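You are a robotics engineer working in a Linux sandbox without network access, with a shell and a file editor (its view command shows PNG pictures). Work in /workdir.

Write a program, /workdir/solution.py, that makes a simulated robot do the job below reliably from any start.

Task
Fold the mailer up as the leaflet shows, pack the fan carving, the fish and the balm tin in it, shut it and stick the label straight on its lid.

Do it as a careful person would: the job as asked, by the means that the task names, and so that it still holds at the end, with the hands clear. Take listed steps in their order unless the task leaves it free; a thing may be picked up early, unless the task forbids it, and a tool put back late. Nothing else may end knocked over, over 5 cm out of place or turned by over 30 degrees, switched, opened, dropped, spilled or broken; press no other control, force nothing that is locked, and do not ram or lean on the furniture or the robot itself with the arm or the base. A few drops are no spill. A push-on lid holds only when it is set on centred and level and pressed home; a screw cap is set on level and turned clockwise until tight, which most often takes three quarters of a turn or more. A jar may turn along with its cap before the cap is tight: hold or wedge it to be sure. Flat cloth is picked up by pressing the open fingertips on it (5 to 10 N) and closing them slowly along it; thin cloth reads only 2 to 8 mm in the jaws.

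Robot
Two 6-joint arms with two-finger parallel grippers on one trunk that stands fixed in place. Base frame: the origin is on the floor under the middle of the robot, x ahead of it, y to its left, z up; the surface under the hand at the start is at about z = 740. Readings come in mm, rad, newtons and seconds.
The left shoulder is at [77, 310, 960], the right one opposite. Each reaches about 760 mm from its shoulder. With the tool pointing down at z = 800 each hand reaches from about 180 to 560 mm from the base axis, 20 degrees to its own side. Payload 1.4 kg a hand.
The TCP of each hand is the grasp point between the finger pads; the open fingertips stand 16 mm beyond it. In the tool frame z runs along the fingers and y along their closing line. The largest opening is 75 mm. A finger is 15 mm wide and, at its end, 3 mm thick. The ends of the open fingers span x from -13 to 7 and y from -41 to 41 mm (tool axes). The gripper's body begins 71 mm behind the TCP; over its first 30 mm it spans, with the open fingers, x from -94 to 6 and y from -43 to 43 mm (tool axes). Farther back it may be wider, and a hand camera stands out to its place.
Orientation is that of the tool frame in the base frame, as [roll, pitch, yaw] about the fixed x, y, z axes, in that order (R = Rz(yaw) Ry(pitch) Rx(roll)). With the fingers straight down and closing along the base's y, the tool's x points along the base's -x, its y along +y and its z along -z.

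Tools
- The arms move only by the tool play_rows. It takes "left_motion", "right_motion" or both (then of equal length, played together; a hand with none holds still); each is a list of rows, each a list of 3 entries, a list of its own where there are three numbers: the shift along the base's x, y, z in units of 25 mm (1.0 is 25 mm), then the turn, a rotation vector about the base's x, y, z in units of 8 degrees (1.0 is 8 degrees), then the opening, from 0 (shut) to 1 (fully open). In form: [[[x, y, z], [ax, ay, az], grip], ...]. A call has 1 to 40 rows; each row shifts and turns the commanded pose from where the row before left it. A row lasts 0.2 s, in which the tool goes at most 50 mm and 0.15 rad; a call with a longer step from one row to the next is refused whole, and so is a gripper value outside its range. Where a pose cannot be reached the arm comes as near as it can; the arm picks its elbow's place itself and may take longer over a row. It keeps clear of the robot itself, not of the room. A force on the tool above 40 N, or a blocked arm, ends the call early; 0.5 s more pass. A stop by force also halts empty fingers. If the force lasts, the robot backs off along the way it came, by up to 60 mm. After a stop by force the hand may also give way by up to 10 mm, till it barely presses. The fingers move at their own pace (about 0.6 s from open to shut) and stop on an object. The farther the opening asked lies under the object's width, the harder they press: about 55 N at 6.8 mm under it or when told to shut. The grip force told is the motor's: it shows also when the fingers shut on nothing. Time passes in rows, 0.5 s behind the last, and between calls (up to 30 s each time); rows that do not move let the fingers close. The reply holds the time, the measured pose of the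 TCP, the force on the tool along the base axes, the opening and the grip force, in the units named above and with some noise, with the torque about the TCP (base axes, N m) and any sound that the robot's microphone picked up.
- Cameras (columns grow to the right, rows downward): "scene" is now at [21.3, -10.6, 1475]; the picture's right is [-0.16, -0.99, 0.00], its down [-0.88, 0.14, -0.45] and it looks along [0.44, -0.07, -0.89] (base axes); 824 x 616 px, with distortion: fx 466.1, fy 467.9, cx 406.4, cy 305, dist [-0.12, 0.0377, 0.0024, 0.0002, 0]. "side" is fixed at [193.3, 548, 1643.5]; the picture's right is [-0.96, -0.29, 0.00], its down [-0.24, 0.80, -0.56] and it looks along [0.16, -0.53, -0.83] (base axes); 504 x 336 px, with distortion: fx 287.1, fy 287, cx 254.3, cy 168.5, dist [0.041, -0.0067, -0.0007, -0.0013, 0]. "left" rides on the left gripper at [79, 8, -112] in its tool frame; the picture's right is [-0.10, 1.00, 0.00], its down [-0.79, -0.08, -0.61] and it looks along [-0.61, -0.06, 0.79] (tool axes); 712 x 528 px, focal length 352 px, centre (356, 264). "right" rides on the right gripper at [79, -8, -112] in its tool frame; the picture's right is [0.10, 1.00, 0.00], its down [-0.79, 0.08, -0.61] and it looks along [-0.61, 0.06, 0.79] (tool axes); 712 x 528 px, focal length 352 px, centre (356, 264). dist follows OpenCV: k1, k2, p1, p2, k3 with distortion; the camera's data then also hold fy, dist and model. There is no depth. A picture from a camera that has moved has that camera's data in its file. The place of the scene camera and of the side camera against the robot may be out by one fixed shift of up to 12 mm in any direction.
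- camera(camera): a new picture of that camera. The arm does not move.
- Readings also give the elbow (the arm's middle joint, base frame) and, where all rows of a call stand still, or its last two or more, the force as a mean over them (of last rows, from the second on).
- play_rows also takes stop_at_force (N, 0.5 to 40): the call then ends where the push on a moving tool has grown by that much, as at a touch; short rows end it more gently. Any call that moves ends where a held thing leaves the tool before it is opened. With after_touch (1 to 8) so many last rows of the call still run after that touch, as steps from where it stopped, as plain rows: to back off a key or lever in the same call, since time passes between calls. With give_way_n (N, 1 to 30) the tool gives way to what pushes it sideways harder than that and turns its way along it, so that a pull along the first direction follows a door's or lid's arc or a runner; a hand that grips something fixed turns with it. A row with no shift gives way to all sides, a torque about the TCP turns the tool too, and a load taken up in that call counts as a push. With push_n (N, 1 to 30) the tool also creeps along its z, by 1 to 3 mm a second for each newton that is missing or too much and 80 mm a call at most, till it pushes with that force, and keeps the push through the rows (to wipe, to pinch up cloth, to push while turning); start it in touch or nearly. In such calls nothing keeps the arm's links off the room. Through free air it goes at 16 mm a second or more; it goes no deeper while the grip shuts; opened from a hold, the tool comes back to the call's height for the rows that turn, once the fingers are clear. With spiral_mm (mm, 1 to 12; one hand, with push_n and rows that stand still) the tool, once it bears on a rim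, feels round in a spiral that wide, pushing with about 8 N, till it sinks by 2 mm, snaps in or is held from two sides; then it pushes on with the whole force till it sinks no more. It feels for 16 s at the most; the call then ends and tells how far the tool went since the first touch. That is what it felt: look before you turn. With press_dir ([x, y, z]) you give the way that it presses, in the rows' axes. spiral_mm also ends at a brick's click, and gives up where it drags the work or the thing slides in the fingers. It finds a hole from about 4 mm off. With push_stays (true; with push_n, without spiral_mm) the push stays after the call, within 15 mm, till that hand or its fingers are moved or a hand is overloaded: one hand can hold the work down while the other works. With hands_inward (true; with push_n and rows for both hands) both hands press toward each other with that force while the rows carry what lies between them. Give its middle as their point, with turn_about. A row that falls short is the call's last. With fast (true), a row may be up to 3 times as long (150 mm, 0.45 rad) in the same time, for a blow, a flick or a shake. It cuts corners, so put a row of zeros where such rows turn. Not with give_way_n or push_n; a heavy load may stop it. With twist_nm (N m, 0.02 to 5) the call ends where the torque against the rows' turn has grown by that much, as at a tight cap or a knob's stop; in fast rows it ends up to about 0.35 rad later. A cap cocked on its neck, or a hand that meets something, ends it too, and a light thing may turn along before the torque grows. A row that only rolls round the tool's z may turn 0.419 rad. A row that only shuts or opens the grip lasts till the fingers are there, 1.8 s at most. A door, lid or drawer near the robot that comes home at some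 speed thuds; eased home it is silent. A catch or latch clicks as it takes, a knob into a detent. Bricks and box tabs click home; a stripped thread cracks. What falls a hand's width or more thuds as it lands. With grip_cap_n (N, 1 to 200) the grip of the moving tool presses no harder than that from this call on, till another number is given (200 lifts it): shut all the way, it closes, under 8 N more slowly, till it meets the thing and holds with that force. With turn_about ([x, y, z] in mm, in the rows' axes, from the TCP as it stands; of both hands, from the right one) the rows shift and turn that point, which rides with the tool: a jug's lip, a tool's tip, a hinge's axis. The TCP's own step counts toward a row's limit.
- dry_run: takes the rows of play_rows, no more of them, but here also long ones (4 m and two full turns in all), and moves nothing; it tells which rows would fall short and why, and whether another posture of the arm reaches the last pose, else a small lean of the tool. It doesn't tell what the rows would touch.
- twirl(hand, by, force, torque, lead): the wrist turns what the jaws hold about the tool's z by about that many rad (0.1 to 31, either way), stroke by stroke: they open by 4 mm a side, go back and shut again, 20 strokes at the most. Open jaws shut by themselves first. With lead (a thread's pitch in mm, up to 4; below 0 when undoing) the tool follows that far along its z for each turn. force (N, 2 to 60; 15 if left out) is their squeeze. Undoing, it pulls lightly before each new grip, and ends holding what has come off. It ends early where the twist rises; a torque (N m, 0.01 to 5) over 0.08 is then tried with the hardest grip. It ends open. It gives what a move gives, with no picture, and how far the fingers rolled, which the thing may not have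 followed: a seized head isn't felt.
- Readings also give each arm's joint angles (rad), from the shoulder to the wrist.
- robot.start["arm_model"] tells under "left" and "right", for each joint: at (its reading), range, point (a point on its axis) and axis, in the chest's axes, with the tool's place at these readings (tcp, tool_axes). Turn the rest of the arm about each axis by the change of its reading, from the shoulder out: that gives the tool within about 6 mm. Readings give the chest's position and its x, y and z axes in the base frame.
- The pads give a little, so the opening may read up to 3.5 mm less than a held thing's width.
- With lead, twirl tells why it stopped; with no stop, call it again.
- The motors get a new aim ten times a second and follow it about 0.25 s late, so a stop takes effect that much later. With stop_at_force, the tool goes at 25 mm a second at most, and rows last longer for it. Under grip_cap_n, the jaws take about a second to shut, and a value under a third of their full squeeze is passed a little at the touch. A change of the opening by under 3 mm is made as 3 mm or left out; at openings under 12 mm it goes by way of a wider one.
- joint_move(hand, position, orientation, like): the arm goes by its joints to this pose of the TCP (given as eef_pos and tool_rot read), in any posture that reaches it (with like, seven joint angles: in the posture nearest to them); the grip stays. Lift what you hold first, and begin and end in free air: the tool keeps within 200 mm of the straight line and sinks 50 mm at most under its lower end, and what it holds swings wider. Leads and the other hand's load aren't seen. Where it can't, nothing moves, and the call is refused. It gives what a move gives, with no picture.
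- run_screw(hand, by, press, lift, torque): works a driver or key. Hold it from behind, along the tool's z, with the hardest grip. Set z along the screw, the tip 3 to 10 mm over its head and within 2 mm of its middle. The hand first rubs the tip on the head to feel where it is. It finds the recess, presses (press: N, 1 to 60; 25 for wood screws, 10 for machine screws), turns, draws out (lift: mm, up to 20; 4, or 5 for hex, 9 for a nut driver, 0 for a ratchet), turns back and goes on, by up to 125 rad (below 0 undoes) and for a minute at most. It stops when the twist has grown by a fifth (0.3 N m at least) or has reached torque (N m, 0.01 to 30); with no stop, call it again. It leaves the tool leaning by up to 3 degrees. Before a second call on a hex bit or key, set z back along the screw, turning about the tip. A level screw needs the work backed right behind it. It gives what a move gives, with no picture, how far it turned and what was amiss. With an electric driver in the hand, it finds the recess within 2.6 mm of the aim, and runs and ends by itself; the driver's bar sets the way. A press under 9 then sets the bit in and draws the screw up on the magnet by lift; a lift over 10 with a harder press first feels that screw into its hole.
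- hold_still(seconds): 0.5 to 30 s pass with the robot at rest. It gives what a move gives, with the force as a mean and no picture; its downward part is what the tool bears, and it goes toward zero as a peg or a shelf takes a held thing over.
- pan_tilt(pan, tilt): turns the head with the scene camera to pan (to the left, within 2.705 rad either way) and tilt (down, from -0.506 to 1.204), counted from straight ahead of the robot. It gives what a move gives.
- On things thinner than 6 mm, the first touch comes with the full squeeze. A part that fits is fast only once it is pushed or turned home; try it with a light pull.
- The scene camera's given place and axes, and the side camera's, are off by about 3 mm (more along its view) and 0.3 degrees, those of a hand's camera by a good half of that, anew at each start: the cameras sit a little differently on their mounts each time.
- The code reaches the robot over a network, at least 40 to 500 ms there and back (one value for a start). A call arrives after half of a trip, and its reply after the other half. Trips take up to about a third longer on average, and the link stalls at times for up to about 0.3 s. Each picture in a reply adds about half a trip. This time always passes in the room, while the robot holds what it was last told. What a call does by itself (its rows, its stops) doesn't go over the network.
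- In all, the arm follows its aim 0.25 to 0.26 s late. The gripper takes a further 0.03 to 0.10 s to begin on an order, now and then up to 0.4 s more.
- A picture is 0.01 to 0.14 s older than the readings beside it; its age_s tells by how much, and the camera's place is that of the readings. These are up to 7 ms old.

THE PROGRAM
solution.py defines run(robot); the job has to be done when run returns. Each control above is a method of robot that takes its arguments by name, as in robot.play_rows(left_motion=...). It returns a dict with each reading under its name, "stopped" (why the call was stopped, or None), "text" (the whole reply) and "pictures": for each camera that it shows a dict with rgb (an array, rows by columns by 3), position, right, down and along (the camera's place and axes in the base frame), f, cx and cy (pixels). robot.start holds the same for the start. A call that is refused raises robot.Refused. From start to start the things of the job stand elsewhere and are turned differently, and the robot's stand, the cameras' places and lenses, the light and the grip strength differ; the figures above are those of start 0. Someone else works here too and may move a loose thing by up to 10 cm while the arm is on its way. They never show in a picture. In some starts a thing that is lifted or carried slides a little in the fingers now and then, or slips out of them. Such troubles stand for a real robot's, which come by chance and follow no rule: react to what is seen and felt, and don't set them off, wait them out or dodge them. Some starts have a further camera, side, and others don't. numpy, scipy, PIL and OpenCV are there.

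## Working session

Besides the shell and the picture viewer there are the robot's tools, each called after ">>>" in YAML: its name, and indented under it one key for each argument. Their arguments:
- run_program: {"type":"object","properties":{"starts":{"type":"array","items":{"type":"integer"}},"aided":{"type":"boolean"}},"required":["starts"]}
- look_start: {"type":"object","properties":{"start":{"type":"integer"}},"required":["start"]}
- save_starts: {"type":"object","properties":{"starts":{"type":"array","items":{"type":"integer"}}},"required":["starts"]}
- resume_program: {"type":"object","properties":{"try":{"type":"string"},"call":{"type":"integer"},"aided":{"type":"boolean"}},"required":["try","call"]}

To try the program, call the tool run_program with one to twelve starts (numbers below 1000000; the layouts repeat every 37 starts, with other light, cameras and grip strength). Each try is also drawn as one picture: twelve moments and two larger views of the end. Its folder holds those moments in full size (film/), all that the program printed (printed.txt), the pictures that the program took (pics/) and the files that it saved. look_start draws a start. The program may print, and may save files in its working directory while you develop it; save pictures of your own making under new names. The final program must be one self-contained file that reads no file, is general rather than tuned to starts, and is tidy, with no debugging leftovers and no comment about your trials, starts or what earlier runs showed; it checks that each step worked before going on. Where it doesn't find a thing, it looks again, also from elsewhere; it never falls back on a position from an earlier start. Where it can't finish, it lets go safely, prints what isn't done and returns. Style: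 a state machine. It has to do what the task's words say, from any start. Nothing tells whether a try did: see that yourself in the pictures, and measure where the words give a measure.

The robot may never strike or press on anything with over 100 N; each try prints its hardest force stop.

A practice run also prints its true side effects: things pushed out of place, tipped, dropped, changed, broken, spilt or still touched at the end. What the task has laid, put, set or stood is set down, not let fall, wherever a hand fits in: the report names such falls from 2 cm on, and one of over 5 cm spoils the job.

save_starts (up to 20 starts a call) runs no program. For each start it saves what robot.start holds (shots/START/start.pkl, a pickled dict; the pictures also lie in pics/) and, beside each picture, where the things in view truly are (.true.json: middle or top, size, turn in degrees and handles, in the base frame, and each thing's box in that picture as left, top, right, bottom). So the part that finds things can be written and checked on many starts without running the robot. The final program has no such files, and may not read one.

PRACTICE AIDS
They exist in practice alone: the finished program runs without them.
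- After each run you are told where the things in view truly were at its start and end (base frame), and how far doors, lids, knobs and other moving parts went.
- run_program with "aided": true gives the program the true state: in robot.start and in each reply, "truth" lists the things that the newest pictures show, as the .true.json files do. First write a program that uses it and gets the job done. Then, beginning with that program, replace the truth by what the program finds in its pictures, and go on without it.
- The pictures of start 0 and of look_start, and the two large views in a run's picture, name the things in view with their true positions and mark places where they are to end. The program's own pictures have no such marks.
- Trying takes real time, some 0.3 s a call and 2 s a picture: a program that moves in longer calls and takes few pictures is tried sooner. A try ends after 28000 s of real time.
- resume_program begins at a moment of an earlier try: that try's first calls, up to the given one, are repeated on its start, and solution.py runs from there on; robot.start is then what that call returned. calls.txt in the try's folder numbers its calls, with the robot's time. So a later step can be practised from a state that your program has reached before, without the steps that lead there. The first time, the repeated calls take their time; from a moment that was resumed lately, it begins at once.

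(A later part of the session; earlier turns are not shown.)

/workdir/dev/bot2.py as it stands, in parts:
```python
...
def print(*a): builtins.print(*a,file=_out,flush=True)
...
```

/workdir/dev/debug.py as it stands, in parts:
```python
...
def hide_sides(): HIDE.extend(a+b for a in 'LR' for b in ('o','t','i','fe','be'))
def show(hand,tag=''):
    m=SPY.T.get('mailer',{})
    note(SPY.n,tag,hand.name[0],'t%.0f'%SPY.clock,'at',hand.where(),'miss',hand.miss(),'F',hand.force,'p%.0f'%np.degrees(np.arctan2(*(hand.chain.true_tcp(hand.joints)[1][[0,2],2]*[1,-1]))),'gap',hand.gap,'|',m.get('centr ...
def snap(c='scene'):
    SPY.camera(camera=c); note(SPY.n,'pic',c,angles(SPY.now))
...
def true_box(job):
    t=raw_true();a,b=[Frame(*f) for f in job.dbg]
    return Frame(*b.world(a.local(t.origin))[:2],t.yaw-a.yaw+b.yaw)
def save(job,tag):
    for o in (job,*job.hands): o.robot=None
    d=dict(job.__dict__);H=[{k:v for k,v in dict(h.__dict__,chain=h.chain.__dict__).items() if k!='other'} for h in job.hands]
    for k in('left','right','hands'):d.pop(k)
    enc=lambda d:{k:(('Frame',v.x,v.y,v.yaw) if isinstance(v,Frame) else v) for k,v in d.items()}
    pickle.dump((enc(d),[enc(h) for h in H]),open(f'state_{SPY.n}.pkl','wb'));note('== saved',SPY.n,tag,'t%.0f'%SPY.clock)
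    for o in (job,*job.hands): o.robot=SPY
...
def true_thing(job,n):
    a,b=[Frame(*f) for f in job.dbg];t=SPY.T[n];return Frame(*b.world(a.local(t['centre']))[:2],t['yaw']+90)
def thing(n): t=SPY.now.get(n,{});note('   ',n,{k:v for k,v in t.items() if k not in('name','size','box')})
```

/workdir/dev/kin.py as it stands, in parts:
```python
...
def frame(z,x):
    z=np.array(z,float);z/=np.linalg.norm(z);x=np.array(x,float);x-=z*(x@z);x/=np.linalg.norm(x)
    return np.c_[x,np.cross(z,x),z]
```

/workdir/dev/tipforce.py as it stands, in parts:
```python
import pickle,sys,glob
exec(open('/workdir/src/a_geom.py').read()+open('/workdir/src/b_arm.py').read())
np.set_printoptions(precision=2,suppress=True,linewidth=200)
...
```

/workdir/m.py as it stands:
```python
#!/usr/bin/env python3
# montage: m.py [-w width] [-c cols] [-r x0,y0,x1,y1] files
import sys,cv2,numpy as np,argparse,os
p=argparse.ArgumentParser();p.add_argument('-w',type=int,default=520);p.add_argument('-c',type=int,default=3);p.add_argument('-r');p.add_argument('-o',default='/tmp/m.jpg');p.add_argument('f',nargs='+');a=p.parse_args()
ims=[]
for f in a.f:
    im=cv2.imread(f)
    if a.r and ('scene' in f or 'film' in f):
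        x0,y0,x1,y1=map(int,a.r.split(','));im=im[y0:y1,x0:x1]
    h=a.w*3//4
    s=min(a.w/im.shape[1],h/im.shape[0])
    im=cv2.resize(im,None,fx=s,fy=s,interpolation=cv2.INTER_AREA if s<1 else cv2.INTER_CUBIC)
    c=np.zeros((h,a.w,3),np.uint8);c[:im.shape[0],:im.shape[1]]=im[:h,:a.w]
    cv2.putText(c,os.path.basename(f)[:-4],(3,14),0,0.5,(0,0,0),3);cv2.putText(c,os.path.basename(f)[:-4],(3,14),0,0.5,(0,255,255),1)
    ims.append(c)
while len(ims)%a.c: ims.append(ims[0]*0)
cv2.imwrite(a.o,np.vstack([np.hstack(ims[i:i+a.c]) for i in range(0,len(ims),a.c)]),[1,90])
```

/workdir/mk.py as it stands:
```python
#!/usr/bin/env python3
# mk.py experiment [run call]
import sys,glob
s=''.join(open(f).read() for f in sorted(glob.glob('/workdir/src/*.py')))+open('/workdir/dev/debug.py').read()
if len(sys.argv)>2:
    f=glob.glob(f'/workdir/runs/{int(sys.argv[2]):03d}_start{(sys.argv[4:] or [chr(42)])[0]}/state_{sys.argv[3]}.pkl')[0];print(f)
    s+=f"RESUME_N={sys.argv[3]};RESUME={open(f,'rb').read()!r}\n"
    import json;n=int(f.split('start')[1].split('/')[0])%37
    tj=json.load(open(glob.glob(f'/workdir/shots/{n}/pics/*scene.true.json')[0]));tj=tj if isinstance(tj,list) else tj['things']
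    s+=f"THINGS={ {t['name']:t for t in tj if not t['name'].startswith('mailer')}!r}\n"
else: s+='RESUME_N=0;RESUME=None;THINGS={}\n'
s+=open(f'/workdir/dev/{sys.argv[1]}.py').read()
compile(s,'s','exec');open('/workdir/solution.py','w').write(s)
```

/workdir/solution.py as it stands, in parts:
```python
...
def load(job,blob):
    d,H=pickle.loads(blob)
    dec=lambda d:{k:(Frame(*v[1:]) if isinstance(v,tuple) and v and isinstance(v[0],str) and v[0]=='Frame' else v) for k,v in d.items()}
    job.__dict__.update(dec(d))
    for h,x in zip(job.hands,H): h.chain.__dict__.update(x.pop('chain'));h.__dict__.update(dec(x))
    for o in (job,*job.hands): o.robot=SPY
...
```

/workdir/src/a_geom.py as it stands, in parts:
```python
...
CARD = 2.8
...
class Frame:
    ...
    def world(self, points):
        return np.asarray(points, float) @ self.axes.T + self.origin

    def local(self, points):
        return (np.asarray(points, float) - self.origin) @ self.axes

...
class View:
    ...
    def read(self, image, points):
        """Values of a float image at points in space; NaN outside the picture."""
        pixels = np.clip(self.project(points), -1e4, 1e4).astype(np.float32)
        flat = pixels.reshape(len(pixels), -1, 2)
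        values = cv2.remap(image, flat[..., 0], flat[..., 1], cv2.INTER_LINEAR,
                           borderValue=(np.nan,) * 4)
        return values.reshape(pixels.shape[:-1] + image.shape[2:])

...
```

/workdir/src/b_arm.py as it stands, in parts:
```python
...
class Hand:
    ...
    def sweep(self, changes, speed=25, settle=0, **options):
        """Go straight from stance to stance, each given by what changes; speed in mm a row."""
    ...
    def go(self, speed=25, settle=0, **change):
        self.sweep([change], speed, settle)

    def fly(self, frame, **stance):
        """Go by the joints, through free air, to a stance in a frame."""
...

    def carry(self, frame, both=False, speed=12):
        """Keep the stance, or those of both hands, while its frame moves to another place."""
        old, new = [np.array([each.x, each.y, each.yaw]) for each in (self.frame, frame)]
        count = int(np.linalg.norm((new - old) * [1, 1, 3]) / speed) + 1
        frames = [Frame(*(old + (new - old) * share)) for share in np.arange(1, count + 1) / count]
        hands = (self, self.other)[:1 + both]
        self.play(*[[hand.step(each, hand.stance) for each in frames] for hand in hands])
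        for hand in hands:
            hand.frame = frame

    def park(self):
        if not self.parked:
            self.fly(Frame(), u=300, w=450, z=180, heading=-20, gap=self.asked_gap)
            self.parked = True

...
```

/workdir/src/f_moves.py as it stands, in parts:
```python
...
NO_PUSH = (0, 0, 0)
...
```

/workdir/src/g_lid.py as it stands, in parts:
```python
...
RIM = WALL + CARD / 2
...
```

```bash
cd /workdir; cat > src/g_pack.py <<'EOF'


# ---------------------------------------------------------------- moves for the goods

TRAY = 9.0
GOODS = {'fan carving': dict(width=54, place=dict(u=4, w=-41, pitch=31, roll=7)),
         'fish': dict(width=35, place=dict(u=4, w=11, pitch=31)),
         'balm tin': dict(width=49, place=dict(u=-6, w=55, heading=90, pitch=8))}


def pick(hand, spot, width, ground, **lean):
    """Take a thing that lies at a frame across its width, and lift it a little."""
    hand.frame = spot
    hand.sweep([dict(u=0, w=0, z=ground + 30, **lean), dict(z=ground + 2.5, speed=8)], settle=1)
    show(hand, 'round it')
    hand.sweep([dict(gap=0)], settle=4, grip_cap_n=25)
    show(hand, 'gripped')
    hand.go(z=ground + 25, speed=10)
    show(hand, 'lifted')


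def lay(hand, box, place):
    """Carry the held thing over the wall, set it on the floor of the box and let go."""
    hand.go(z=RIM + 15)
    hand.fly(box, **{**place, 'w': 60, 'u': place['u'] - 10}, z=RIM + 22)
    show(hand, 'above')
    hand.go(**place)
    hand.sweep([dict(z=CARD + 12), dict(z=CARD + 2, speed=4), dict(push=(0, 0, -2))], speed=16)
    show(hand, 'down')
    hand.sweep([dict(gap=hand.gap + 9, push=NO_PUSH)], settle=2, grip_cap_n=200)
    show(hand, 'open')
    hand.sweep([dict(z=30, speed=8), dict(z=RIM + 25)])
    show(hand, 'out')
EOF
cat > dev/x7.py <<'EOF'
def experiment(job):
    L,R=job.hands;hide_sides();b=true_box(job)
    for n,g in GOODS.items():
        p=g['place'];SPY.T.setdefault(n,job.things[n]);s=true_thing(job,n)
        L.fly(s,u=0,w=0,z=80,heading=90,pitch=p['pitch'],roll=p.get('roll',0),gap=min(g['width']+24,74));snap('left');thing(n)
        pick(L,true_thing(job,n),g['width'],TRAY);thing(n);snap('left')
        lay(L,b,p);thing(n);snap('left');save(job,n)
        L.go(w=120,u=-20,z=110)
    L.park();snap()
EOF
./mk.py x7 57 379
```

```text
/workdir/runs/057_start28/state_379.pkl
```

>>> resume_program:
  try: "057_start28"
  call: 379
  aided: true

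```text
start 28: the program ran to its end; ended at 433 s after 19 calls; force stops 1, the hardest at 50 N; side effects: parcel lid is still touched; parcel left dust is still touched; fan carving is still touched; picture: runs/069_start28/film.png
truly, at the start (base frame, mm): mailer middle [341.0, -122.0, 741.0], turned -86.0 degrees; fan carving middle [563.0, 209.0, 757.0], turned -92.0 degrees; mailer inside top [345.0, -122.0, 743.0], turned -86.0 degrees; fish middle [483.0, 213.0, 757.0], turned -92.0 degrees; balm tin middle [403.0, 215.0, 757.0], turned -92.0 degrees; label middle [462.0, -435.0, 815.0], turned -90.0 degrees; mailer front wall middle [243.0, -130.0, 741.0], turned to 0.0 degrees (shut 90.0, open 0.0); mailer back wall middle [439.0, -115.0, 741.0], turned to -0.0 degrees (shut 90.0, open 0.0); mailer right outer wall middle [351.0, -257.0, 741.0], turned to 0.0 degrees (shut 90.0, open 0.0); mailer left outer wall middle [331.0, 12.0, 741.0], turned to 0.0 degrees (shut 90.0, open 0.0); yellow duster middle [308.0, 366.0, 758.0], its own corners [[218.0, 404.0, 741.0], [199.0, 359.0, 741.0], [398.0, 365.0, 741.0], [348.0, 435.0, 743.0]], 31% lying open; mailer right front ear middle [253.0, -252.0, 741.0], turned to -0.0 degrees (shut 90.0, open 0.0); mailer left front ear middle [235.0, -7.0, 741.0], turned to -0.0 degrees (shut 90.0, open 0.0); mailer right back ear middle [446.0, -238.0, 741.0], turned to 0.0 degrees (shut 90.0, open 0.0); mailer left back ear middle [428.0, 7.0, 741.0], turned to 0.0 degrees (shut 90.0, open 0.0); mailer right wall top middle [354.0, -297.0, 741.0], turned to 0.0 degrees (shut 90.0, open 0.0)
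truly, at the end (base frame, mm): mailer middle [266.0, -236.0, 742.0], turned -64.0 degrees; fan carving middle [355.0, -161.0, 807.0], turned 1.0 degrees; mailer inside top [270.0, -234.0, 744.0], turned -64.0 degrees; fish middle [483.0, 213.0, 757.0], turned -92.0 degrees; balm tin middle [403.0, 215.0, 757.0], turned -92.0 degrees; label middle [462.0, -435.0, 815.0], turned -90.0 degrees; mailer back wall middle [321.0, -209.0, 779.0], turned to 90.6 degrees (shut 90.0, open 0.0); mailer lid middle [314.0, -212.0, 875.0], turned to 6.1 degrees (shut 90.0, open 0.0); mailer left back ear middle [255.0, -135.0, 776.0], turned to 89.6 degrees (shut 90.0, open 0.0); mailer left lid wing middle [266.0, -108.0, 874.0], turned to -2.7 degrees (shut 90.0, open 0.0); mailer left wall top middle [225.0, -149.0, 815.0], turned to 83.6 degrees (shut 90.0, open 0.0); mailer left inner wall middle [227.0, -153.0, 779.0], turned to 95.8 degrees (shut 90.0, open 0.0); mailer left outer wall middle [224.0, -147.0, 778.0], turned to 89.7 degrees (shut 90.0, open 0.0); mailer right back ear middle [337.0, -307.0, 778.0], turned to 89.6 degrees (shut 90.0, open 0.0); mailer left front ear middle [194.0, -164.0, 777.0], turned to 89.6 degrees (shut 90.0, open 0.0); mailer right lid wing middle [364.0, -315.0, 876.0], turned to 0.1 degrees (shut 90.0, open 0.0)
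truly, parts that move: mailer front wall turns from 90 (shut) to 0 (open) degrees: 0 at the start, 0 to 89.4 on the way, 89.4 at the end; mailer back wall turns from 90 (shut) to 0 (open) degrees: -0 at the start, -0 to 90.6 on the way, 90.6 at the end; mailer right outer wall turns from 90 (shut) to 0 (open) degrees: 0 at the start, 0 to 90.4 on the way, 89.7 at the end; mailer left outer wall turns from 90 (shut) to 0 (open) degrees: 0 at the start, 0 to 90.3 on the way, 89.7 at the end; mailer right front ear turns from 90 (shut) to 0 (open) degrees: -0 at the start, -0 to 172 on the way, 89.6 at the end; mailer left front ear turns from 90 (shut) to 0 (open) degrees: -0 at the start, -0 to 167.4 on the way, 89.6 at the end; mailer right back ear turns from 90 (shut) to 0 (open) degrees: 0 at the start, 0 to 172 on the way, 89.6 at the end; mailer left back ear turns from 90 (shut) to 0 (open) degrees: 0 at the start, 0 to 167.3 on the way, 89.6 at the end
```

```bash
cd /workdir; d=$(ls -d runs/* | tail -1); cat $d/out.txt; python3 m.py -w 480 -c 4 $d/c[0-9]*.png
```

```text
382 pic left 
    fan carving {'centre': [563.0, 209.0, 757.0], 'yaw': -92.0, 'tilt': 0, 'foot_top_z': [749.0, 765.0]}
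  NEAR 384 left tray 1 step 5/7 finger
384 round it l t418 at [-0.6  0.  11.3] miss [-0.6  0.  -0.2] F [-10.   -0.1   0.5] p-3 gap 74.0 | [354.0, -103.0, 741.0] -89.0 0 
  NEAR 386 left tray 2 step 0/5 finger
386 gripped l t421 at [ 0.3 -0.2 11.9] miss [ 0.3 -0.2  0.4] F [8.2 0.2 3.2] p-3 gap 52.9 | [354.0, -103.0, 741.0] -89.0 0 
  NEAR 388 left tray 10 step 0/3 finger
388 lifted l t422 at [-0.5 -0.4 30.5] miss [-0.5 -0.4 -3.5] F [11.2  0.7 -1.3] p-2 gap 52.9 | [354.0, -103.0, 741.0] -89.0 0 
    fan carving {'centre': [561.0, 209.0, 774.0], 'yaw': -92.0, 'tilt': 1, 'foot_top_z': [766.0, 783.0]}
389 pic left 
393 above l t429 at [-7.4 61.7 93.9] miss [-1.4  1.7 -2.5] F [ 3.2 -4.8 -1.4] p31 gap 52.9 | [283.0, -172.0, 741.0] -58.0 0 B=90 F=89 Lw=1 L=2
  NEAR 395 left card 8 step 4/5 finger lid
  NEAR 397 left card 8 step 0/10 body lid
  STOP 397 stopped in row 7 (left hand): the force on the tool passed its limit at 50 N (the readings are from after the stop); the commanded pose is now the measured one
 line 1012, in run
    try: experiment(job)
         ~~~~~~~~~~^^^^^
  File "solution.py", line 1037, in experiment
    lay(L,b,p);thing(n);snap('left');save(job,n)
    ~~~^^^^^^^
  File "solution.py", line 817, in lay
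    hand.sweep([dict(z=CARD + 12), dict(z=CARD + 2, speed=4), dict(push=(0, 0, -2))], speed=16)
    ~~~~~~~~~~^^^^^^^^^^^^^^^^^^^^^^^^^^^^^^^^^^^^^^^^^^^^^^^^^^^^^^^^^^^^^^^^^^^^^^^^^^^^^^^^^
  File "solution.py", line 296, in sweep
    self.play(steps + steps[-1:] * settle, **options)
    ~~~~~~~~~^^^^^^^^^^^^^^^^^^^^^^^^^^^^^^^^^^^^^^^^
  File "solution.py", line 998, in play
    _play(h,steps,other,**o)
    ~~~~~^^^^^^^^^^^^^^^^^^^
  File "solution.py", line 276, in play
    raise Failed(stop)
<run_path>.Failed: stopped in row 7 (left hand): the force on the tool passed its limit at 50 N (the readings are from after the stop); the commanded pose is now the measured one

398 pic scene B=91 Lw=-3 L=6
```

View /tmp/m.jpg

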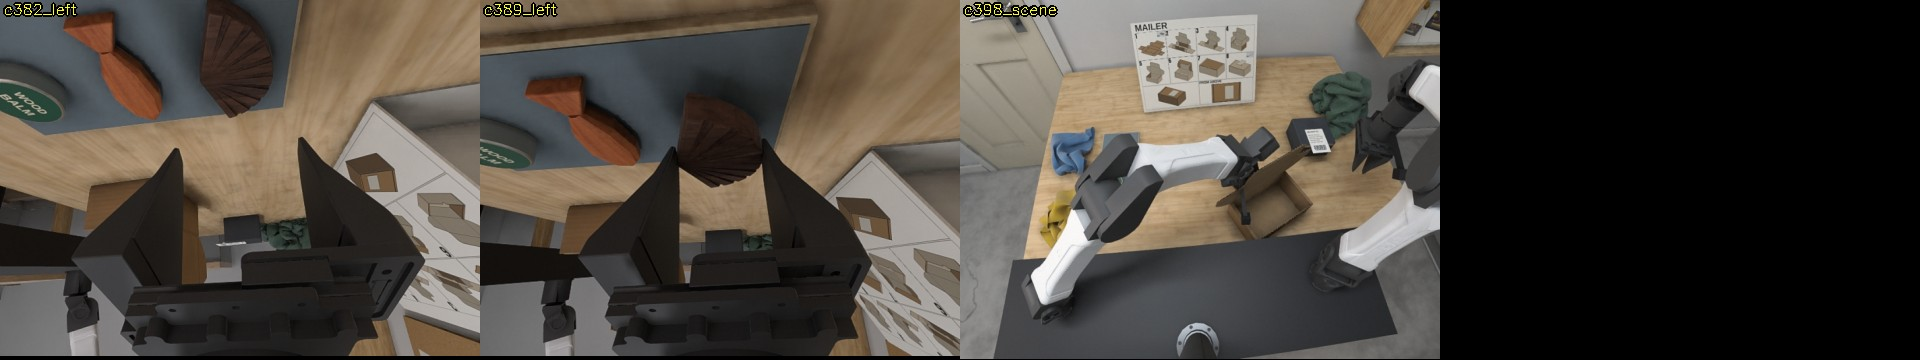

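```bash
cd /workdir; python3 - <<'EOF'
s=open('src/g_pack.py').read()
s=s.replace("""    hand.go(z=RIM + 15)
    hand.fly(box, **{**place, 'w': 60, 'u': place['u'] - 10}, z=RIM + 22)
    show(hand, 'above')
    hand.go(**place)
""","""    hand.refer(box)
    hand.sweep([{'heading': 0, **place, 'u': -5, 'w': 230}, dict(w=170, z=RIM + 15), dict(w=place['w'])])
    show(hand, 'above')
    hand.go(**place)
""").replace("hand.go(z=ground + 25, speed=10)","hand.go(z=ground + 32, speed=10)").replace("    hand.frame = spot\n","    hand.refer(spot)\n")
open('src/g_pack.py','w').write(s)
s=open('src/b_arm.py').read()
s=s.replace('''    def carry(self''','''    def refer(self, frame):
        """Give the present stance in another frame."""
        point = self.frame.world(self.mirror * [self.stance[key] for key in 'uwz'])
        u, w, _ = frame.local(point) * self.mirror
        heading = self.stance['heading'] + self.side * ((frame.yaw - self.frame.yaw + 180) % 360 - 180)
        self.frame, self.stance = frame, dict(self.stance, u=u, w=w, heading=heading)

    def carry(self''')
open('src/b_arm.py','w').write(s)
s=open('dev/x7.py').read()
s=s.replace("L.go(w=120,u=-20,z=110)","L.sweep([dict(u=-8),dict(w=240)])")
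open('dev/x7.py','w').write(s)
EOF
./mk.py x7 57 379
```

```text
/workdir/runs/057_start28/state_379.pkl
```

>>> resume_program:
  try: "057_start28"
  call: 379
  aided: true

```text
start 28: the program ran to its end; ended at 495 s after 72 calls; force stops 0; side effects: none; picture: runs/070_start28/film.png
truly, at the start (base frame, mm): mailer middle [341.0, -122.0, 741.0], turned -86.0 degrees; fan carving middle [563.0, 209.0, 757.0], turned -92.0 degrees; mailer inside top [345.0, -122.0, 743.0], turned -86.0 degrees; fish middle [483.0, 213.0, 757.0], turned -92.0 degrees; balm tin middle [403.0, 215.0, 757.0], turned -92.0 degrees; label middle [462.0, -435.0, 815.0], turned -90.0 degrees; mailer front wall middle [243.0, -130.0, 741.0], turned to 0.0 degrees (shut 90.0, open 0.0); mailer back wall middle [439.0, -115.0, 741.0], turned to -0.0 degrees (shut 90.0, open 0.0); mailer right outer wall middle [351.0, -257.0, 741.0], turned to 0.0 degrees (shut 90.0, open 0.0); mailer left outer wall middle [331.0, 12.0, 741.0], turned to 0.0 degrees (shut 90.0, open 0.0); yellow duster middle [308.0, 366.0, 758.0], its own corners [[218.0, 404.0, 741.0], [199.0, 359.0, 741.0], [398.0, 365.0, 741.0], [348.0, 435.0, 743.0]], 31% lying open; mailer right front ear middle [253.0, -252.0, 741.0], turned to -0.0 degrees (shut 90.0, open 0.0); mailer left front ear middle [235.0, -7.0, 741.0], turned to -0.0 degrees (shut 90.0, open 0.0); mailer right back ear middle [446.0, -238.0, 741.0], turned to 0.0 degrees (shut 90.0, open 0.0); mailer left back ear middle [428.0, 7.0, 741.0], turned to 0.0 degrees (shut 90.0, open 0.0); mailer right wall top middle [354.0, -297.0, 741.0], turned to 0.0 degrees (shut 90.0, open 0.0)
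truly, at the end (base frame, mm): mailer middle [354.0, -107.0, 741.0], turned -89.0 degrees; fan carving middle [353.0, -145.0, 751.0], turned 0.0 degrees; mailer inside top [358.0, -107.0, 743.0], turned -89.0 degrees; fish middle [353.0, -93.0, 751.0], turned 1.0 degrees; balm tin middle [344.0, -45.0, 751.0], turned -88.0 degrees; label middle [462.0, -435.0, 815.0], turned -90.0 degrees; yellow duster middle [308.0, 366.0, 758.0], its own corners [[218.0, 404.0, 741.0], [199.0, 359.0, 741.0], [398.0, 365.0, 741.0], [348.0, 435.0, 743.0]], 31% lying open; mailer right lid wing middle [422.0, -220.0, 874.0], turned to 0.1 degrees (shut 90.0, open 0.0); label feeder middle [500.0, -435.0, 777.0], turned -90.0 degrees; mailer right wall top middle [356.0, -202.0, 815.0], turned to 79.9 degrees (shut 90.0, open 0.0); mailer right front ear middle [322.0, -203.0, 777.0], turned to 89.6 degrees (shut 90.0, open 0.0); mailer right outer wall middle [356.0, -205.0, 778.0], turned to 89.7 degrees (shut 90.0, open 0.0); mailer right inner wall middle [356.0, -198.0, 780.0], turned to 99.5 degrees (shut 90.0, open 0.0); blue duster middle [534.0, 374.0, 755.0], its own corners [[510.0, 367.0, 746.0], [465.0, 342.0, 741.0], [644.0, 345.0, 741.0], [640.0, 470.0, 741.0]], 35% lying open; order board middle [483.0, 212.0, 744.0], turned -92.0 degrees; mailer tuck flap middle [424.0, -106.0, 967.0], turned to -0.2 degrees (shut 90.0, open 0.0)
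truly, parts that move: mailer front wall turns from 90 (shut) to 0 (open) degrees: 0 at the start, 0 to 89.1 on the way, 89.1 at the end; mailer back wall turns from 90 (shut) to 0 (open) degrees: -0 at the start, -0 to 89.1 on the way, 89 at the end; mailer right outer wall turns from 90 (shut) to 0 (open) degrees: 0 at the start, 0 to 89.7 on the way, 89.7 at the end; mailer left outer wall turns from 90 (shut) to 0 (open) degrees: 0 at the start, 0 to 89.6 on the way, 89.6 at the end; mailer right front ear turns from 90 (shut) to 0 (open) degrees: -0 at the start, -0 to 89.6 on the way, 89.6 at the end; mailer left front ear turns from 90 (shut) to 0 (open) degrees: -0 at the start, -0 to 89.5 on the way, 89.5 at the end; mailer right back ear turns from 90 (shut) to 0 (open) degrees: 0 at the start, 0 to 0 on the way, 0 at the end; mailer left back ear turns from 90 (shut) to 0 (open) degrees: 0 at the start, 0 to 89.5 on the way, 89.5 at the end
```

```bash
cd /workdir; d=$(ls -d runs/* | tail -1); cat $d/out.txt; python3 m.py -w 480 -c 4 $d/c[0-9]*.png
```

```text
382 pic left 
    fan carving {'centre': [563.0, 209.0, 757.0], 'yaw': -92.0, 'tilt': 0, 'foot_top_z': [749.0, 765.0]}
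  NEAR 384 left tray 1 step 5/7 finger
384 round it l t418 at [-2.4 -0.1 11.8] miss [-2.4 -0.1  0.3] F [-10.   -0.1   0.6] p-4 gap 74.0 | [354.0, -103.0, 741.0] -89.0 0 
  NEAR 386 left tray 2 step 0/5 finger
386 gripped l t421 at [-2.2 -0.  11.8] miss [-2.2 -0.   0.3] F [-0.9  0.2  3. ] p-3 gap 53.3 | [354.0, -103.0, 741.0] -89.0 0 
388 lifted l t422 at [-1.5  0.6 37. ] miss [-1.5  0.6 -4. ] F [ 9.3 -0.6 -1.7] p-1 gap 53.3 | [354.0, -103.0, 741.0] -89.0 0 
    fan carving {'centre': [560.0, 209.0, 781.0], 'yaw': -92.0, 'tilt': 2, 'foot_top_z': [772.0, 790.0]}
389 pic left 
391 above l t429 at [ -5.2 -42.4  90.2] miss [-0.2 -1.4  0.8] F [-2.7  5.2 -0.3] p31 gap 52.9 | [354.0, -103.0, 741.0] -89.0 0 B=89 F=89
395 down l t432 at [  2.9 -39.    8.2] miss [-1.1  2.   3.4] F [-2.7 -1.1 12.8] p31 gap 52.9 | [354.0, -103.0, 741.0] -89.0 0 B=89 F=89
397 open l t434 at [  3.3 -40.7   7.2] miss [-0.7  0.3  2.4] F [-5.8  6.7  8.7] p31 gap 62.2 | [354.0, -103.0, 741.0] -89.0 0 B=89 F=89
399 out l t436 at [  4.  -41.3  96.9] miss [ 0.  -0.3 -2.5] F [-0.3 -0.7 -2.8] p31 gap 62.2 | [354.0, -103.0, 741.0] -89.0 0 B=89 F=89
    fan carving {'centre': [353.0, -143.0, 751.0], 'yaw': 0.0, 'tilt': 0, 'foot_top_z': [743.0, 759.0]}
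400 pic left B=89 F=89
== saved 400 fan carving t436
405 pic left 
    fish {'centre': [483.0, 213.0, 757.0], 'yaw': -92.0, 'tilt': 0, 'foot_top_z': [749.0, 766.0]}
  NEAR 407 left tray 2 step 5/7 finger
407 round it l t446 at [0.6 0.3 9.6] miss [ 0.6  0.3 -1.9] F [-4.8 -0.4  1.6] p-1 gap 58.8 | [354.0, -103.0, 741.0] -89.0 0 
  NEAR 409 left tray 2 step 0/5 finger
409 gripped l t449 at [0.3 0.5 9.1] miss [ 0.3  0.5 -2.4] F [-1.4 -0.9 -0.1] p-1 gap 31.4 | [354.0, -103.0, 741.0] -89.0 0 
411 lifted l t450 at [ 0.9  0.4 39.6] miss [ 0.9  0.4 -1.4] F [ 5.2 -0.5 -1.9] p-1 gap 31.4 | [354.0, -103.0, 741.0] -89.0 0 
    fish {'centre': [484.0, 213.0, 787.0], 'yaw': -92.0, 'tilt': 0, 'foot_top_z': [779.0, 796.0]}
412 pic left 
414 above l t457 at [-5.8 10.2 89.5] miss [-0.8 -0.8  0.1] F [-2.5  5.1 -0.2] p31 gap 31.4 | [354.0, -103.0, 741.0] -89.0 0 B=89 F=89
418 down l t460 at [ 3.3 12.7  4.4] miss [-0.7  1.7 -0.4] F [-4.6  7.2  6.6] p31 gap 31.4 | [354.0, -103.0, 741.0] -89.0 0 B=89 F=89
420 open l t462 at [ 3.1 13.3  4.2] miss [-0.9  2.3 -0.6] F [-1.7  3.2  5.9] p31 gap 40.0 | [354.0, -104.0, 741.0] -89.0 0 B=89 F=89
422 out l t464 at [ 5.   9.6 98.5] miss [ 1.  -1.4 -0.9] F [ 0.   0.3 -2.2] p31 gap 40.3 | [354.0, -104.0, 741.0] -89.0 0 B=89 F=89
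    fish {'centre': [354.0, -91.0, 751.0], 'yaw': 0.0, 'tilt': 0, 'foot_top_z': [743.0, 760.0]}
423 pic left B=89 F=89
== saved 423 fish t464
428 pic left 
    balm tin {'centre': [403.0, 215.0, 757.0], 'yaw': -92.0, 'tilt': 0, 'foot_top_z': [749.0, 765.0]}
  NEAR 430 left tray 2 step 5/7 finger
430 round it l t473 at [ 0.8  0.2 10.1] miss [ 0.8  0.2 -1.4] F [-0.9 -1.   1.7] p-0 gap 73.3 | [354.0, -104.0, 741.0] -89.0 0 
  NEAR 432 left tray 2 step 0/5 finger
432 gripped l t476 at [1.  0.6 9.2] miss [ 1.   0.6 -2.3] F [-3.7  0.8  1.9] p-0 gap 47.7 | [354.0, -104.0, 741.0] -89.0 0 
434 lifted l t478 at [ 1.7 -0.1 39.9] miss [ 1.7 -0.1 -1.1] F [ 4.4 -1.4 -2.2] p-0 gap 47.7 | [354.0, -104.0, 741.0] -89.0 0 
    balm tin {'centre': [405.0, 215.0, 787.0], 'yaw': -92.0, 'tilt': 0, 'foot_top_z': [779.0, 795.0]}
435 pic left 
437 above l t481 at [-2.8 53.2 88.3] miss [ 2.2 -1.8 -1.1] F [-4.2  4.9  0.1] p1 gap 47.7 | [356.0, -107.0, 741.0] -90.0 0 B=89 F=89 L=-1
441 down l t485 at [-5.5 56.5  4.2] miss [ 0.5  1.5 -0.6] F [ 1.2 -1.1  6.5] p0 gap 47.7 | [356.0, -107.0, 741.0] -90.0 0 B=89 F=89 L=-3
443 open l t486 at [-5.  55.9  3.5] miss [ 1.   0.9 -1.3] F [-4.5  5.8  2.2] p0 gap 57.0 | [354.0, -107.0, 741.0] -89.0 0 B=89 F=89 L=-3
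445 out l t488 at [-3.9 54.4 97.2] miss [ 2.1 -0.6 -2.2] F [ 1.  -1.  -2.8] p1 gap 57.0 | [354.0, -107.0, 741.0] -89.0 0 B=89 F=89 L=-2
    balm tin {'centre': [344.0, -45.0, 751.0], 'yaw': -88.0, 'tilt': 0, 'foot_top_z': [743.0, 759.0]}
446 pic left B=89 F=89 L=-2
== saved 446 balm tin t488
451 pic scene 
```

View /tmp/m.jpg

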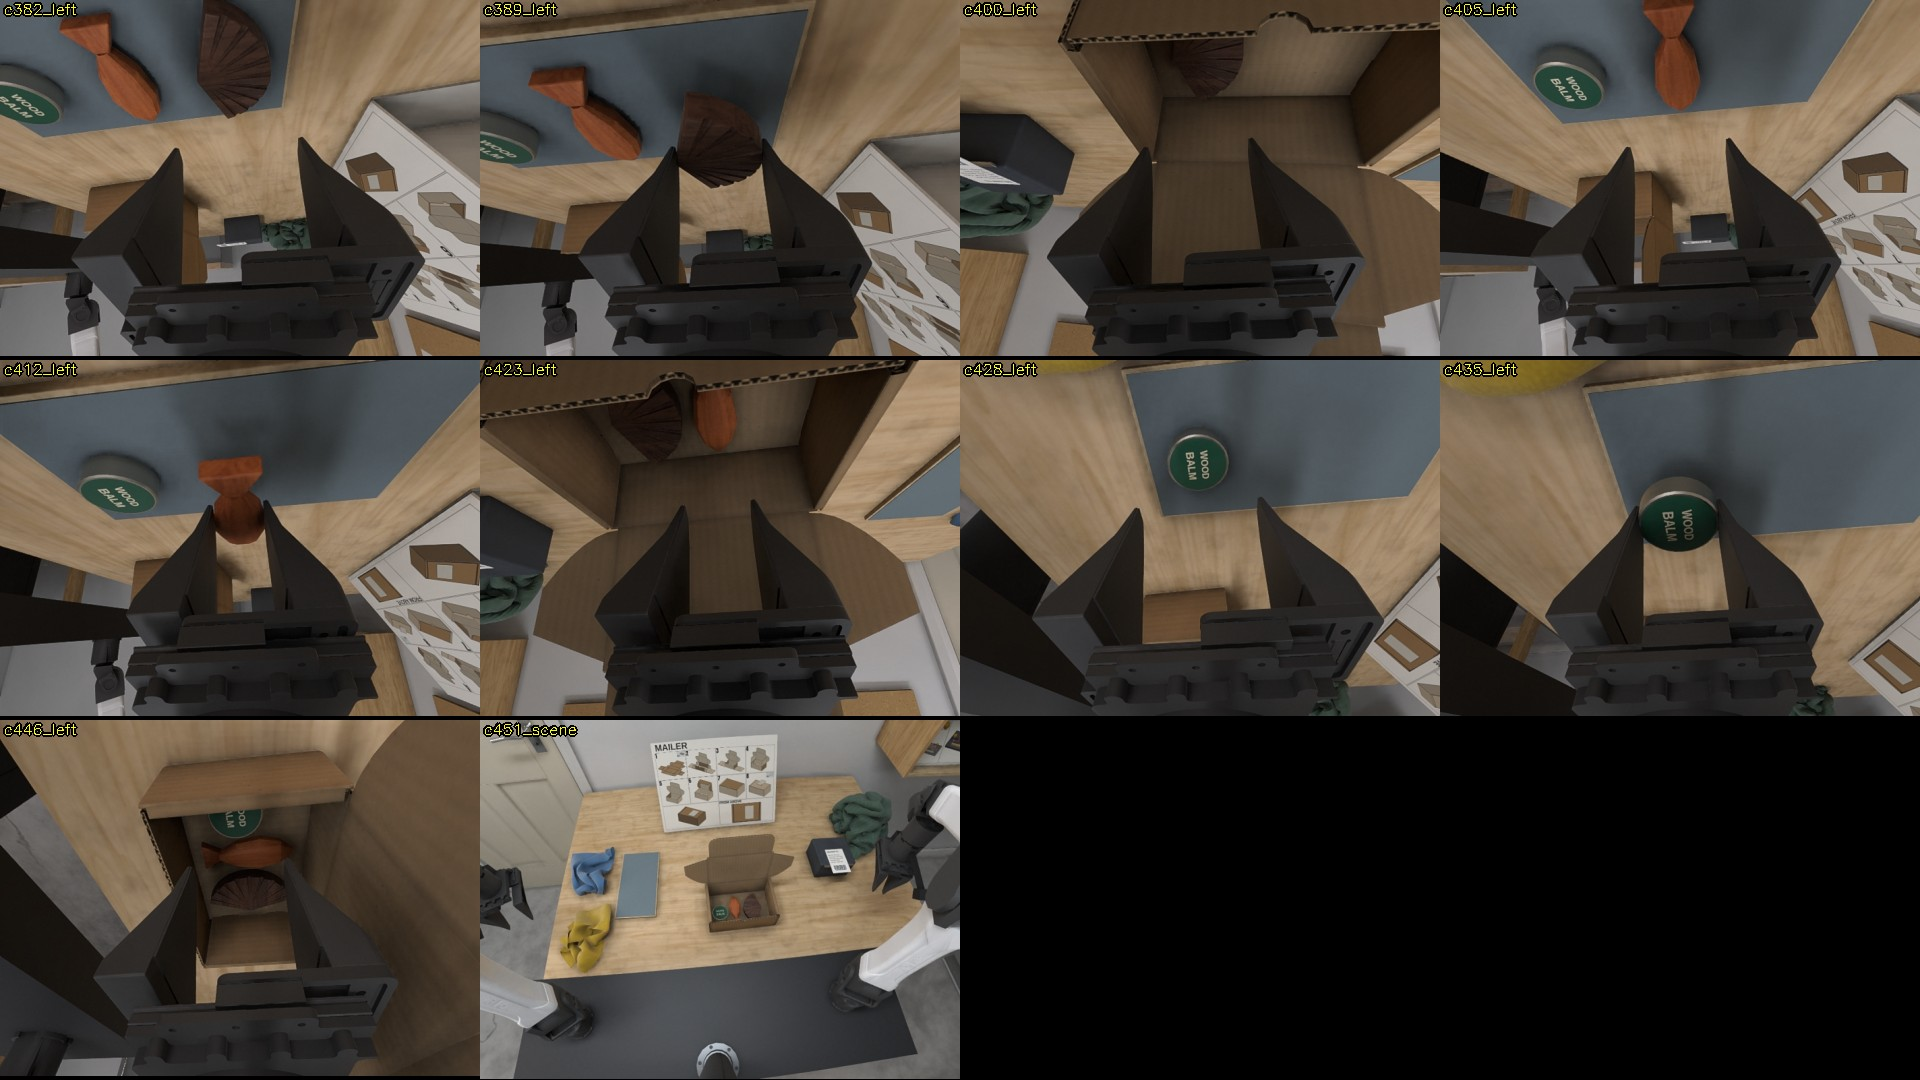

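```bash
cd /workdir; python3 - <<'EOF'
import json,numpy as np
rows=[]
for i in range(37):
    t=json.load(open(f'shots/{i}/truth.json'));X,Y,a=t['pose'];l=t['label'];f=t['fish'];fan=t['fan carving']
    rows.append((l['centre'][0],f"{i:2d} X{X:4.0f} Y{Y:5.0f} a{a:4.0f} | label {l['centre'][0]:.0f} dy{l['centre'][1]-Y:5.0f} yaw{l['yaw']+90:4.0f} | fish {f['centre'][0]:.0f} dy{f['centre'][1]-Y:4.0f} yaw{f['yaw']+90:4.0f} fan {fan['centre'][:2]}"))
for r in sorted(rows): print(r[1])
EOF
for r in 062 063 065 066 067; do echo == $r; sed -n '/^def experiment/,$p' runs/${r}_start28/solution.py 2>/dev/null; done; ls runs/062_start28
```

```text
 8 X 290 Y  -20 a   0 | label 409 dy -318 yaw   1 | fish 423 dy 336 yaw   0 fan [503.0, 315.0]
21 X 262 Y  -21 a -24 | label 410 dy -322 yaw  -3 | fish 420 dy 337 yaw   0 fan [500.0, 315.0]
23 X 305 Y  -23 a  -3 | label 410 dy -288 yaw   1 | fish 442 dy 319 yaw -10 fan [521.0, 282.0]
14 X 281 Y  -20 a   5 | label 411 dy -329 yaw   4 | fish 445 dy 330 yaw  -4 fan [524.0, 304.0]
19 X 247 Y   30 a  21 | label 411 dy -299 yaw  13 | fish 446 dy 315 yaw -13 fan [523.0, 326.0]
24 X 291 Y  -20 a  -0 | label 412 dy -316 yaw   2 | fish 420 dy 336 yaw   0 fan [500.0, 315.0]
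30 X 265 Y  -17 a  -1 | label 412 dy -318 yaw   0 | fish 420 dy 333 yaw   0 fan [500.0, 315.0]
 5 X 320 Y  -18 a   2 | label 413 dy -315 yaw   2 | fish 420 dy 334 yaw   0 fan [500.0, 315.0]
11 X 323 Y  -17 a   4 | label 414 dy -308 yaw  -2 | fish 419 dy 331 yaw  -5 fan [498.0, 306.0]
16 X 290 Y  -20 a  -0 | label 414 dy -294 yaw   6 | fish 420 dy 336 yaw   0 fan [500.0, 315.0]
 7 X 359 Y  -23 a -10 | label 458 dy -294 yaw   4 | fish 463 dy 344 yaw   0 fan [543.0, 319.0]
 9 X 360 Y  -19 a -19 | label 458 dy -317 yaw  -1 | fish 466 dy 332 yaw  -4 fan [546.0, 307.0]
10 X 351 Y  -17 a -22 | label 460 dy -289 yaw  -5 | fish 494 dy 337 yaw   0 fan [574.0, 319.0]
25 X 291 Y  -23 a   4 | label 461 dy -322 yaw   4 | fish 470 dy 339 yaw   0 fan [550.0, 315.0]
 3 X 340 Y -166 a   1 | label 462 dy -319 yaw   0 | fish 473 dy 326 yaw  -3 fan [553.0, 155.0]
28 X 341 Y -122 a   4 | label 462 dy -313 yaw   0 | fish 483 dy 335 yaw  -2 fan [563.0, 209.0]
29 X 324 Y -167 a  -1 | label 462 dy -318 yaw   0 | fish 470 dy 333 yaw   0 fan [550.0, 165.0]
35 X 357 Y  -70 a   5 | label 462 dy -321 yaw   2 | fish 470 dy 336 yaw   0 fan [550.0, 265.0]
 0 X 294 Y -123 a   1 | label 463 dy -326 yaw  -3 | fish 470 dy 339 yaw   0 fan [550.0, 215.0]
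 4 X 306 Y  -20 a  -3 | label 463 dy -312 yaw   2 | fish 473 dy 336 yaw  -1 fan [553.0, 314.0]
 6 X 355 Y  -20 a -11 | label 463 dy -330 yaw   3 | fish 474 dy 336 yaw   1 fan [554.0, 316.0]
20 X 320 Y -172 a   0 | label 463 dy -318 yaw  -8 | fish 470 dy 338 yaw   0 fan [550.0, 165.0]
32 X 345 Y  -69 a  14 | label 463 dy -310 yaw   0 | fish 457 dy 337 yaw   1 fan [537.0, 268.0]
33 X 354 Y -117 a  -8 | label 463 dy -318 yaw  12 | fish 470 dy 333 yaw   0 fan [550.0, 215.0]
27 X 354 Y   30 a  -4 | label 464 dy -304 yaw   3 | fish 461 dy 330 yaw  -4 fan [541.0, 354.0]
15 X 365 Y  -67 a   5 | label 465 dy -302 yaw  15 | fish 470 dy 333 yaw   0 fan [550.0, 265.0]
 2 X 390 Y  -20 a   0 | label 508 dy -314 yaw  -6 | fish 517 dy 333 yaw  -4 fan [597.0, 307.0]
34 X 360 Y  -72 a  18 | label 508 dy -313 yaw  -2 | fish 508 dy 338 yaw   1 fan [588.0, 267.0]
17 X 350 Y  -71 a  34 | label 509 dy -324 yaw   5 | fish 529 dy 331 yaw  -5 fan [609.0, 252.0]
26 X 409 Y -119 a -10 | label 510 dy -331 yaw   0 | fish 545 dy 337 yaw   0 fan [625.0, 217.0]
31 X 352 Y -120 a -10 | label 510 dy -326 yaw  -5 | fish 520 dy 336 yaw   0 fan [600.0, 215.0]
36 X 410 Y  -69 a  -0 | label 510 dy -326 yaw   0 | fish 533 dy 328 yaw  -4 fan [613.0, 253.0]
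12 X 424 Y  -69 a -14 | label 512 dy -314 yaw  -6 | fish 520 dy 335 yaw   0 fan [600.0, 265.0]
13 X 376 Y  -68 a  -3 | label 512 dy -294 yaw  -2 | fish 518 dy 334 yaw  -1 fan [598.0, 264.0]
18 X 376 Y  -73 a -12 | label 512 dy -312 yaw   0 | fish 540 dy 330 yaw  -3 fan [620.0, 252.0]
22 X 362 Y   27 a  -6 | label 513 dy -318 yaw  -7 | fish 534 dy 341 yaw  -1 fan [614.0, 365.0]
 1 X 426 Y  -71 a -13 | label 514 dy -317 yaw  -1 | fish 533 dy 333 yaw  -4 fan [613.0, 255.0]
== 062
def experiment(job):
    L,R=job.hands;hide_sides()
    R.sweep([at(p,gap=HALF_DEPTH+5-p[0]) for p in [on_tuck(0,a,50) for a in (120,130)]],speed=8,settle=5);show(R)
    R.sweep([at(p,gap=HALF_DEPTH+9-p[0],push=NO_PUSH) for p in [on_tuck(0,a,52) for a in (110,90,65)]]+[dict(z=260,w=60,gap=30),dict(w=190,z=240,pitch=60)],speed=14);show(R)
    fold_wing(R,true_box(job),62);R.go(push=(0,0,-8))
    L.go(gap=30,push=NO_PUSH);L.go(w=190,z=165)
    fold_wing(L,true_box(job),62)
    leave_wing(L);R.go(push=NO_PUSH);leave_wing(R);snap();save(job,'wings')
    R.frame=true_box(job);R.go(z=265,pitch=42,gap=12,w=160);fold_tuck(R);save(job,'folded')
    shut_lid(R);snap();save(job,'x')
== 063
def experiment(job):
    L,R=job.hands;hide_sides()
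    shut_lid(R);save(job,'pressed')
    R.go(push=NO_PUSH);R.go(z=130,speed=8);show(R);R.go(settle=20);show(R);R.go(w=150);job.park();snap();save(job,'x')
== 065
def experiment(job):
    L,R=job.hands;hide_sides()
    R.go(u=-52,z=80,roll=-62,gap=16,speed=8);R.go(u=-34,z=76,speed=6);show(R);snap('right')
    R.go(gap=0);show(R);snap('right');thing('label');save(job,'pinched')
    for u,z in ((-33,90),(-28,110),(-24,135),(-24,170)):
        R.go(u=u,z=z,speed=5);show(R);snap('right');thing('label')
    save(job,'x')
== 066
def experiment(job):
    L,R=job.hands
    for y in (0,-60,-120,-180):
        for p in (0,35):
            note(y,p,[(r,''.join(probe(R,Frame(),u=x,w=-y,z=85,heading=90,roll=r,pitch=p) for x in (280,300,320,340,360,380))) for r in (-45,-60)])
== 067
def experiment(job):
    L,R=job.hands;hide_sides()
    a,b=[Frame(*f) for f in job.dbg];b=Frame(*b.world(a.local([353,-34,741]))[:2],0.3)
    R.fly(b,u=-15,w=20,z=165,heading=90,roll=-60);show(R);thing('label');save(job,'over')
    for u,z in ((-15,127),(-24,110),(-29,95),(-31,84)):
        R.go(u=u,z=z,speed=6);show(R);thing('label')
    snap('right');save(job,'laid')
    R.go(finger=INNER,gap=20,settle=3);show(R);thing('label');snap('right')
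    for u,z in ((-38,84),(-48,85),(-62,88),(-70,120)):
        R.go(u=u,z=z,roll=-50,speed=4);show(R);thing('label');snap('right')
    save(job,'x')
c476_scene.png
c495_scene.png
calls.txt
film
film.png
log.pkl
out.txt
pics
printed.txt
solution.py
state_476.pkl
state_486.pkl
state_495.pkl
```

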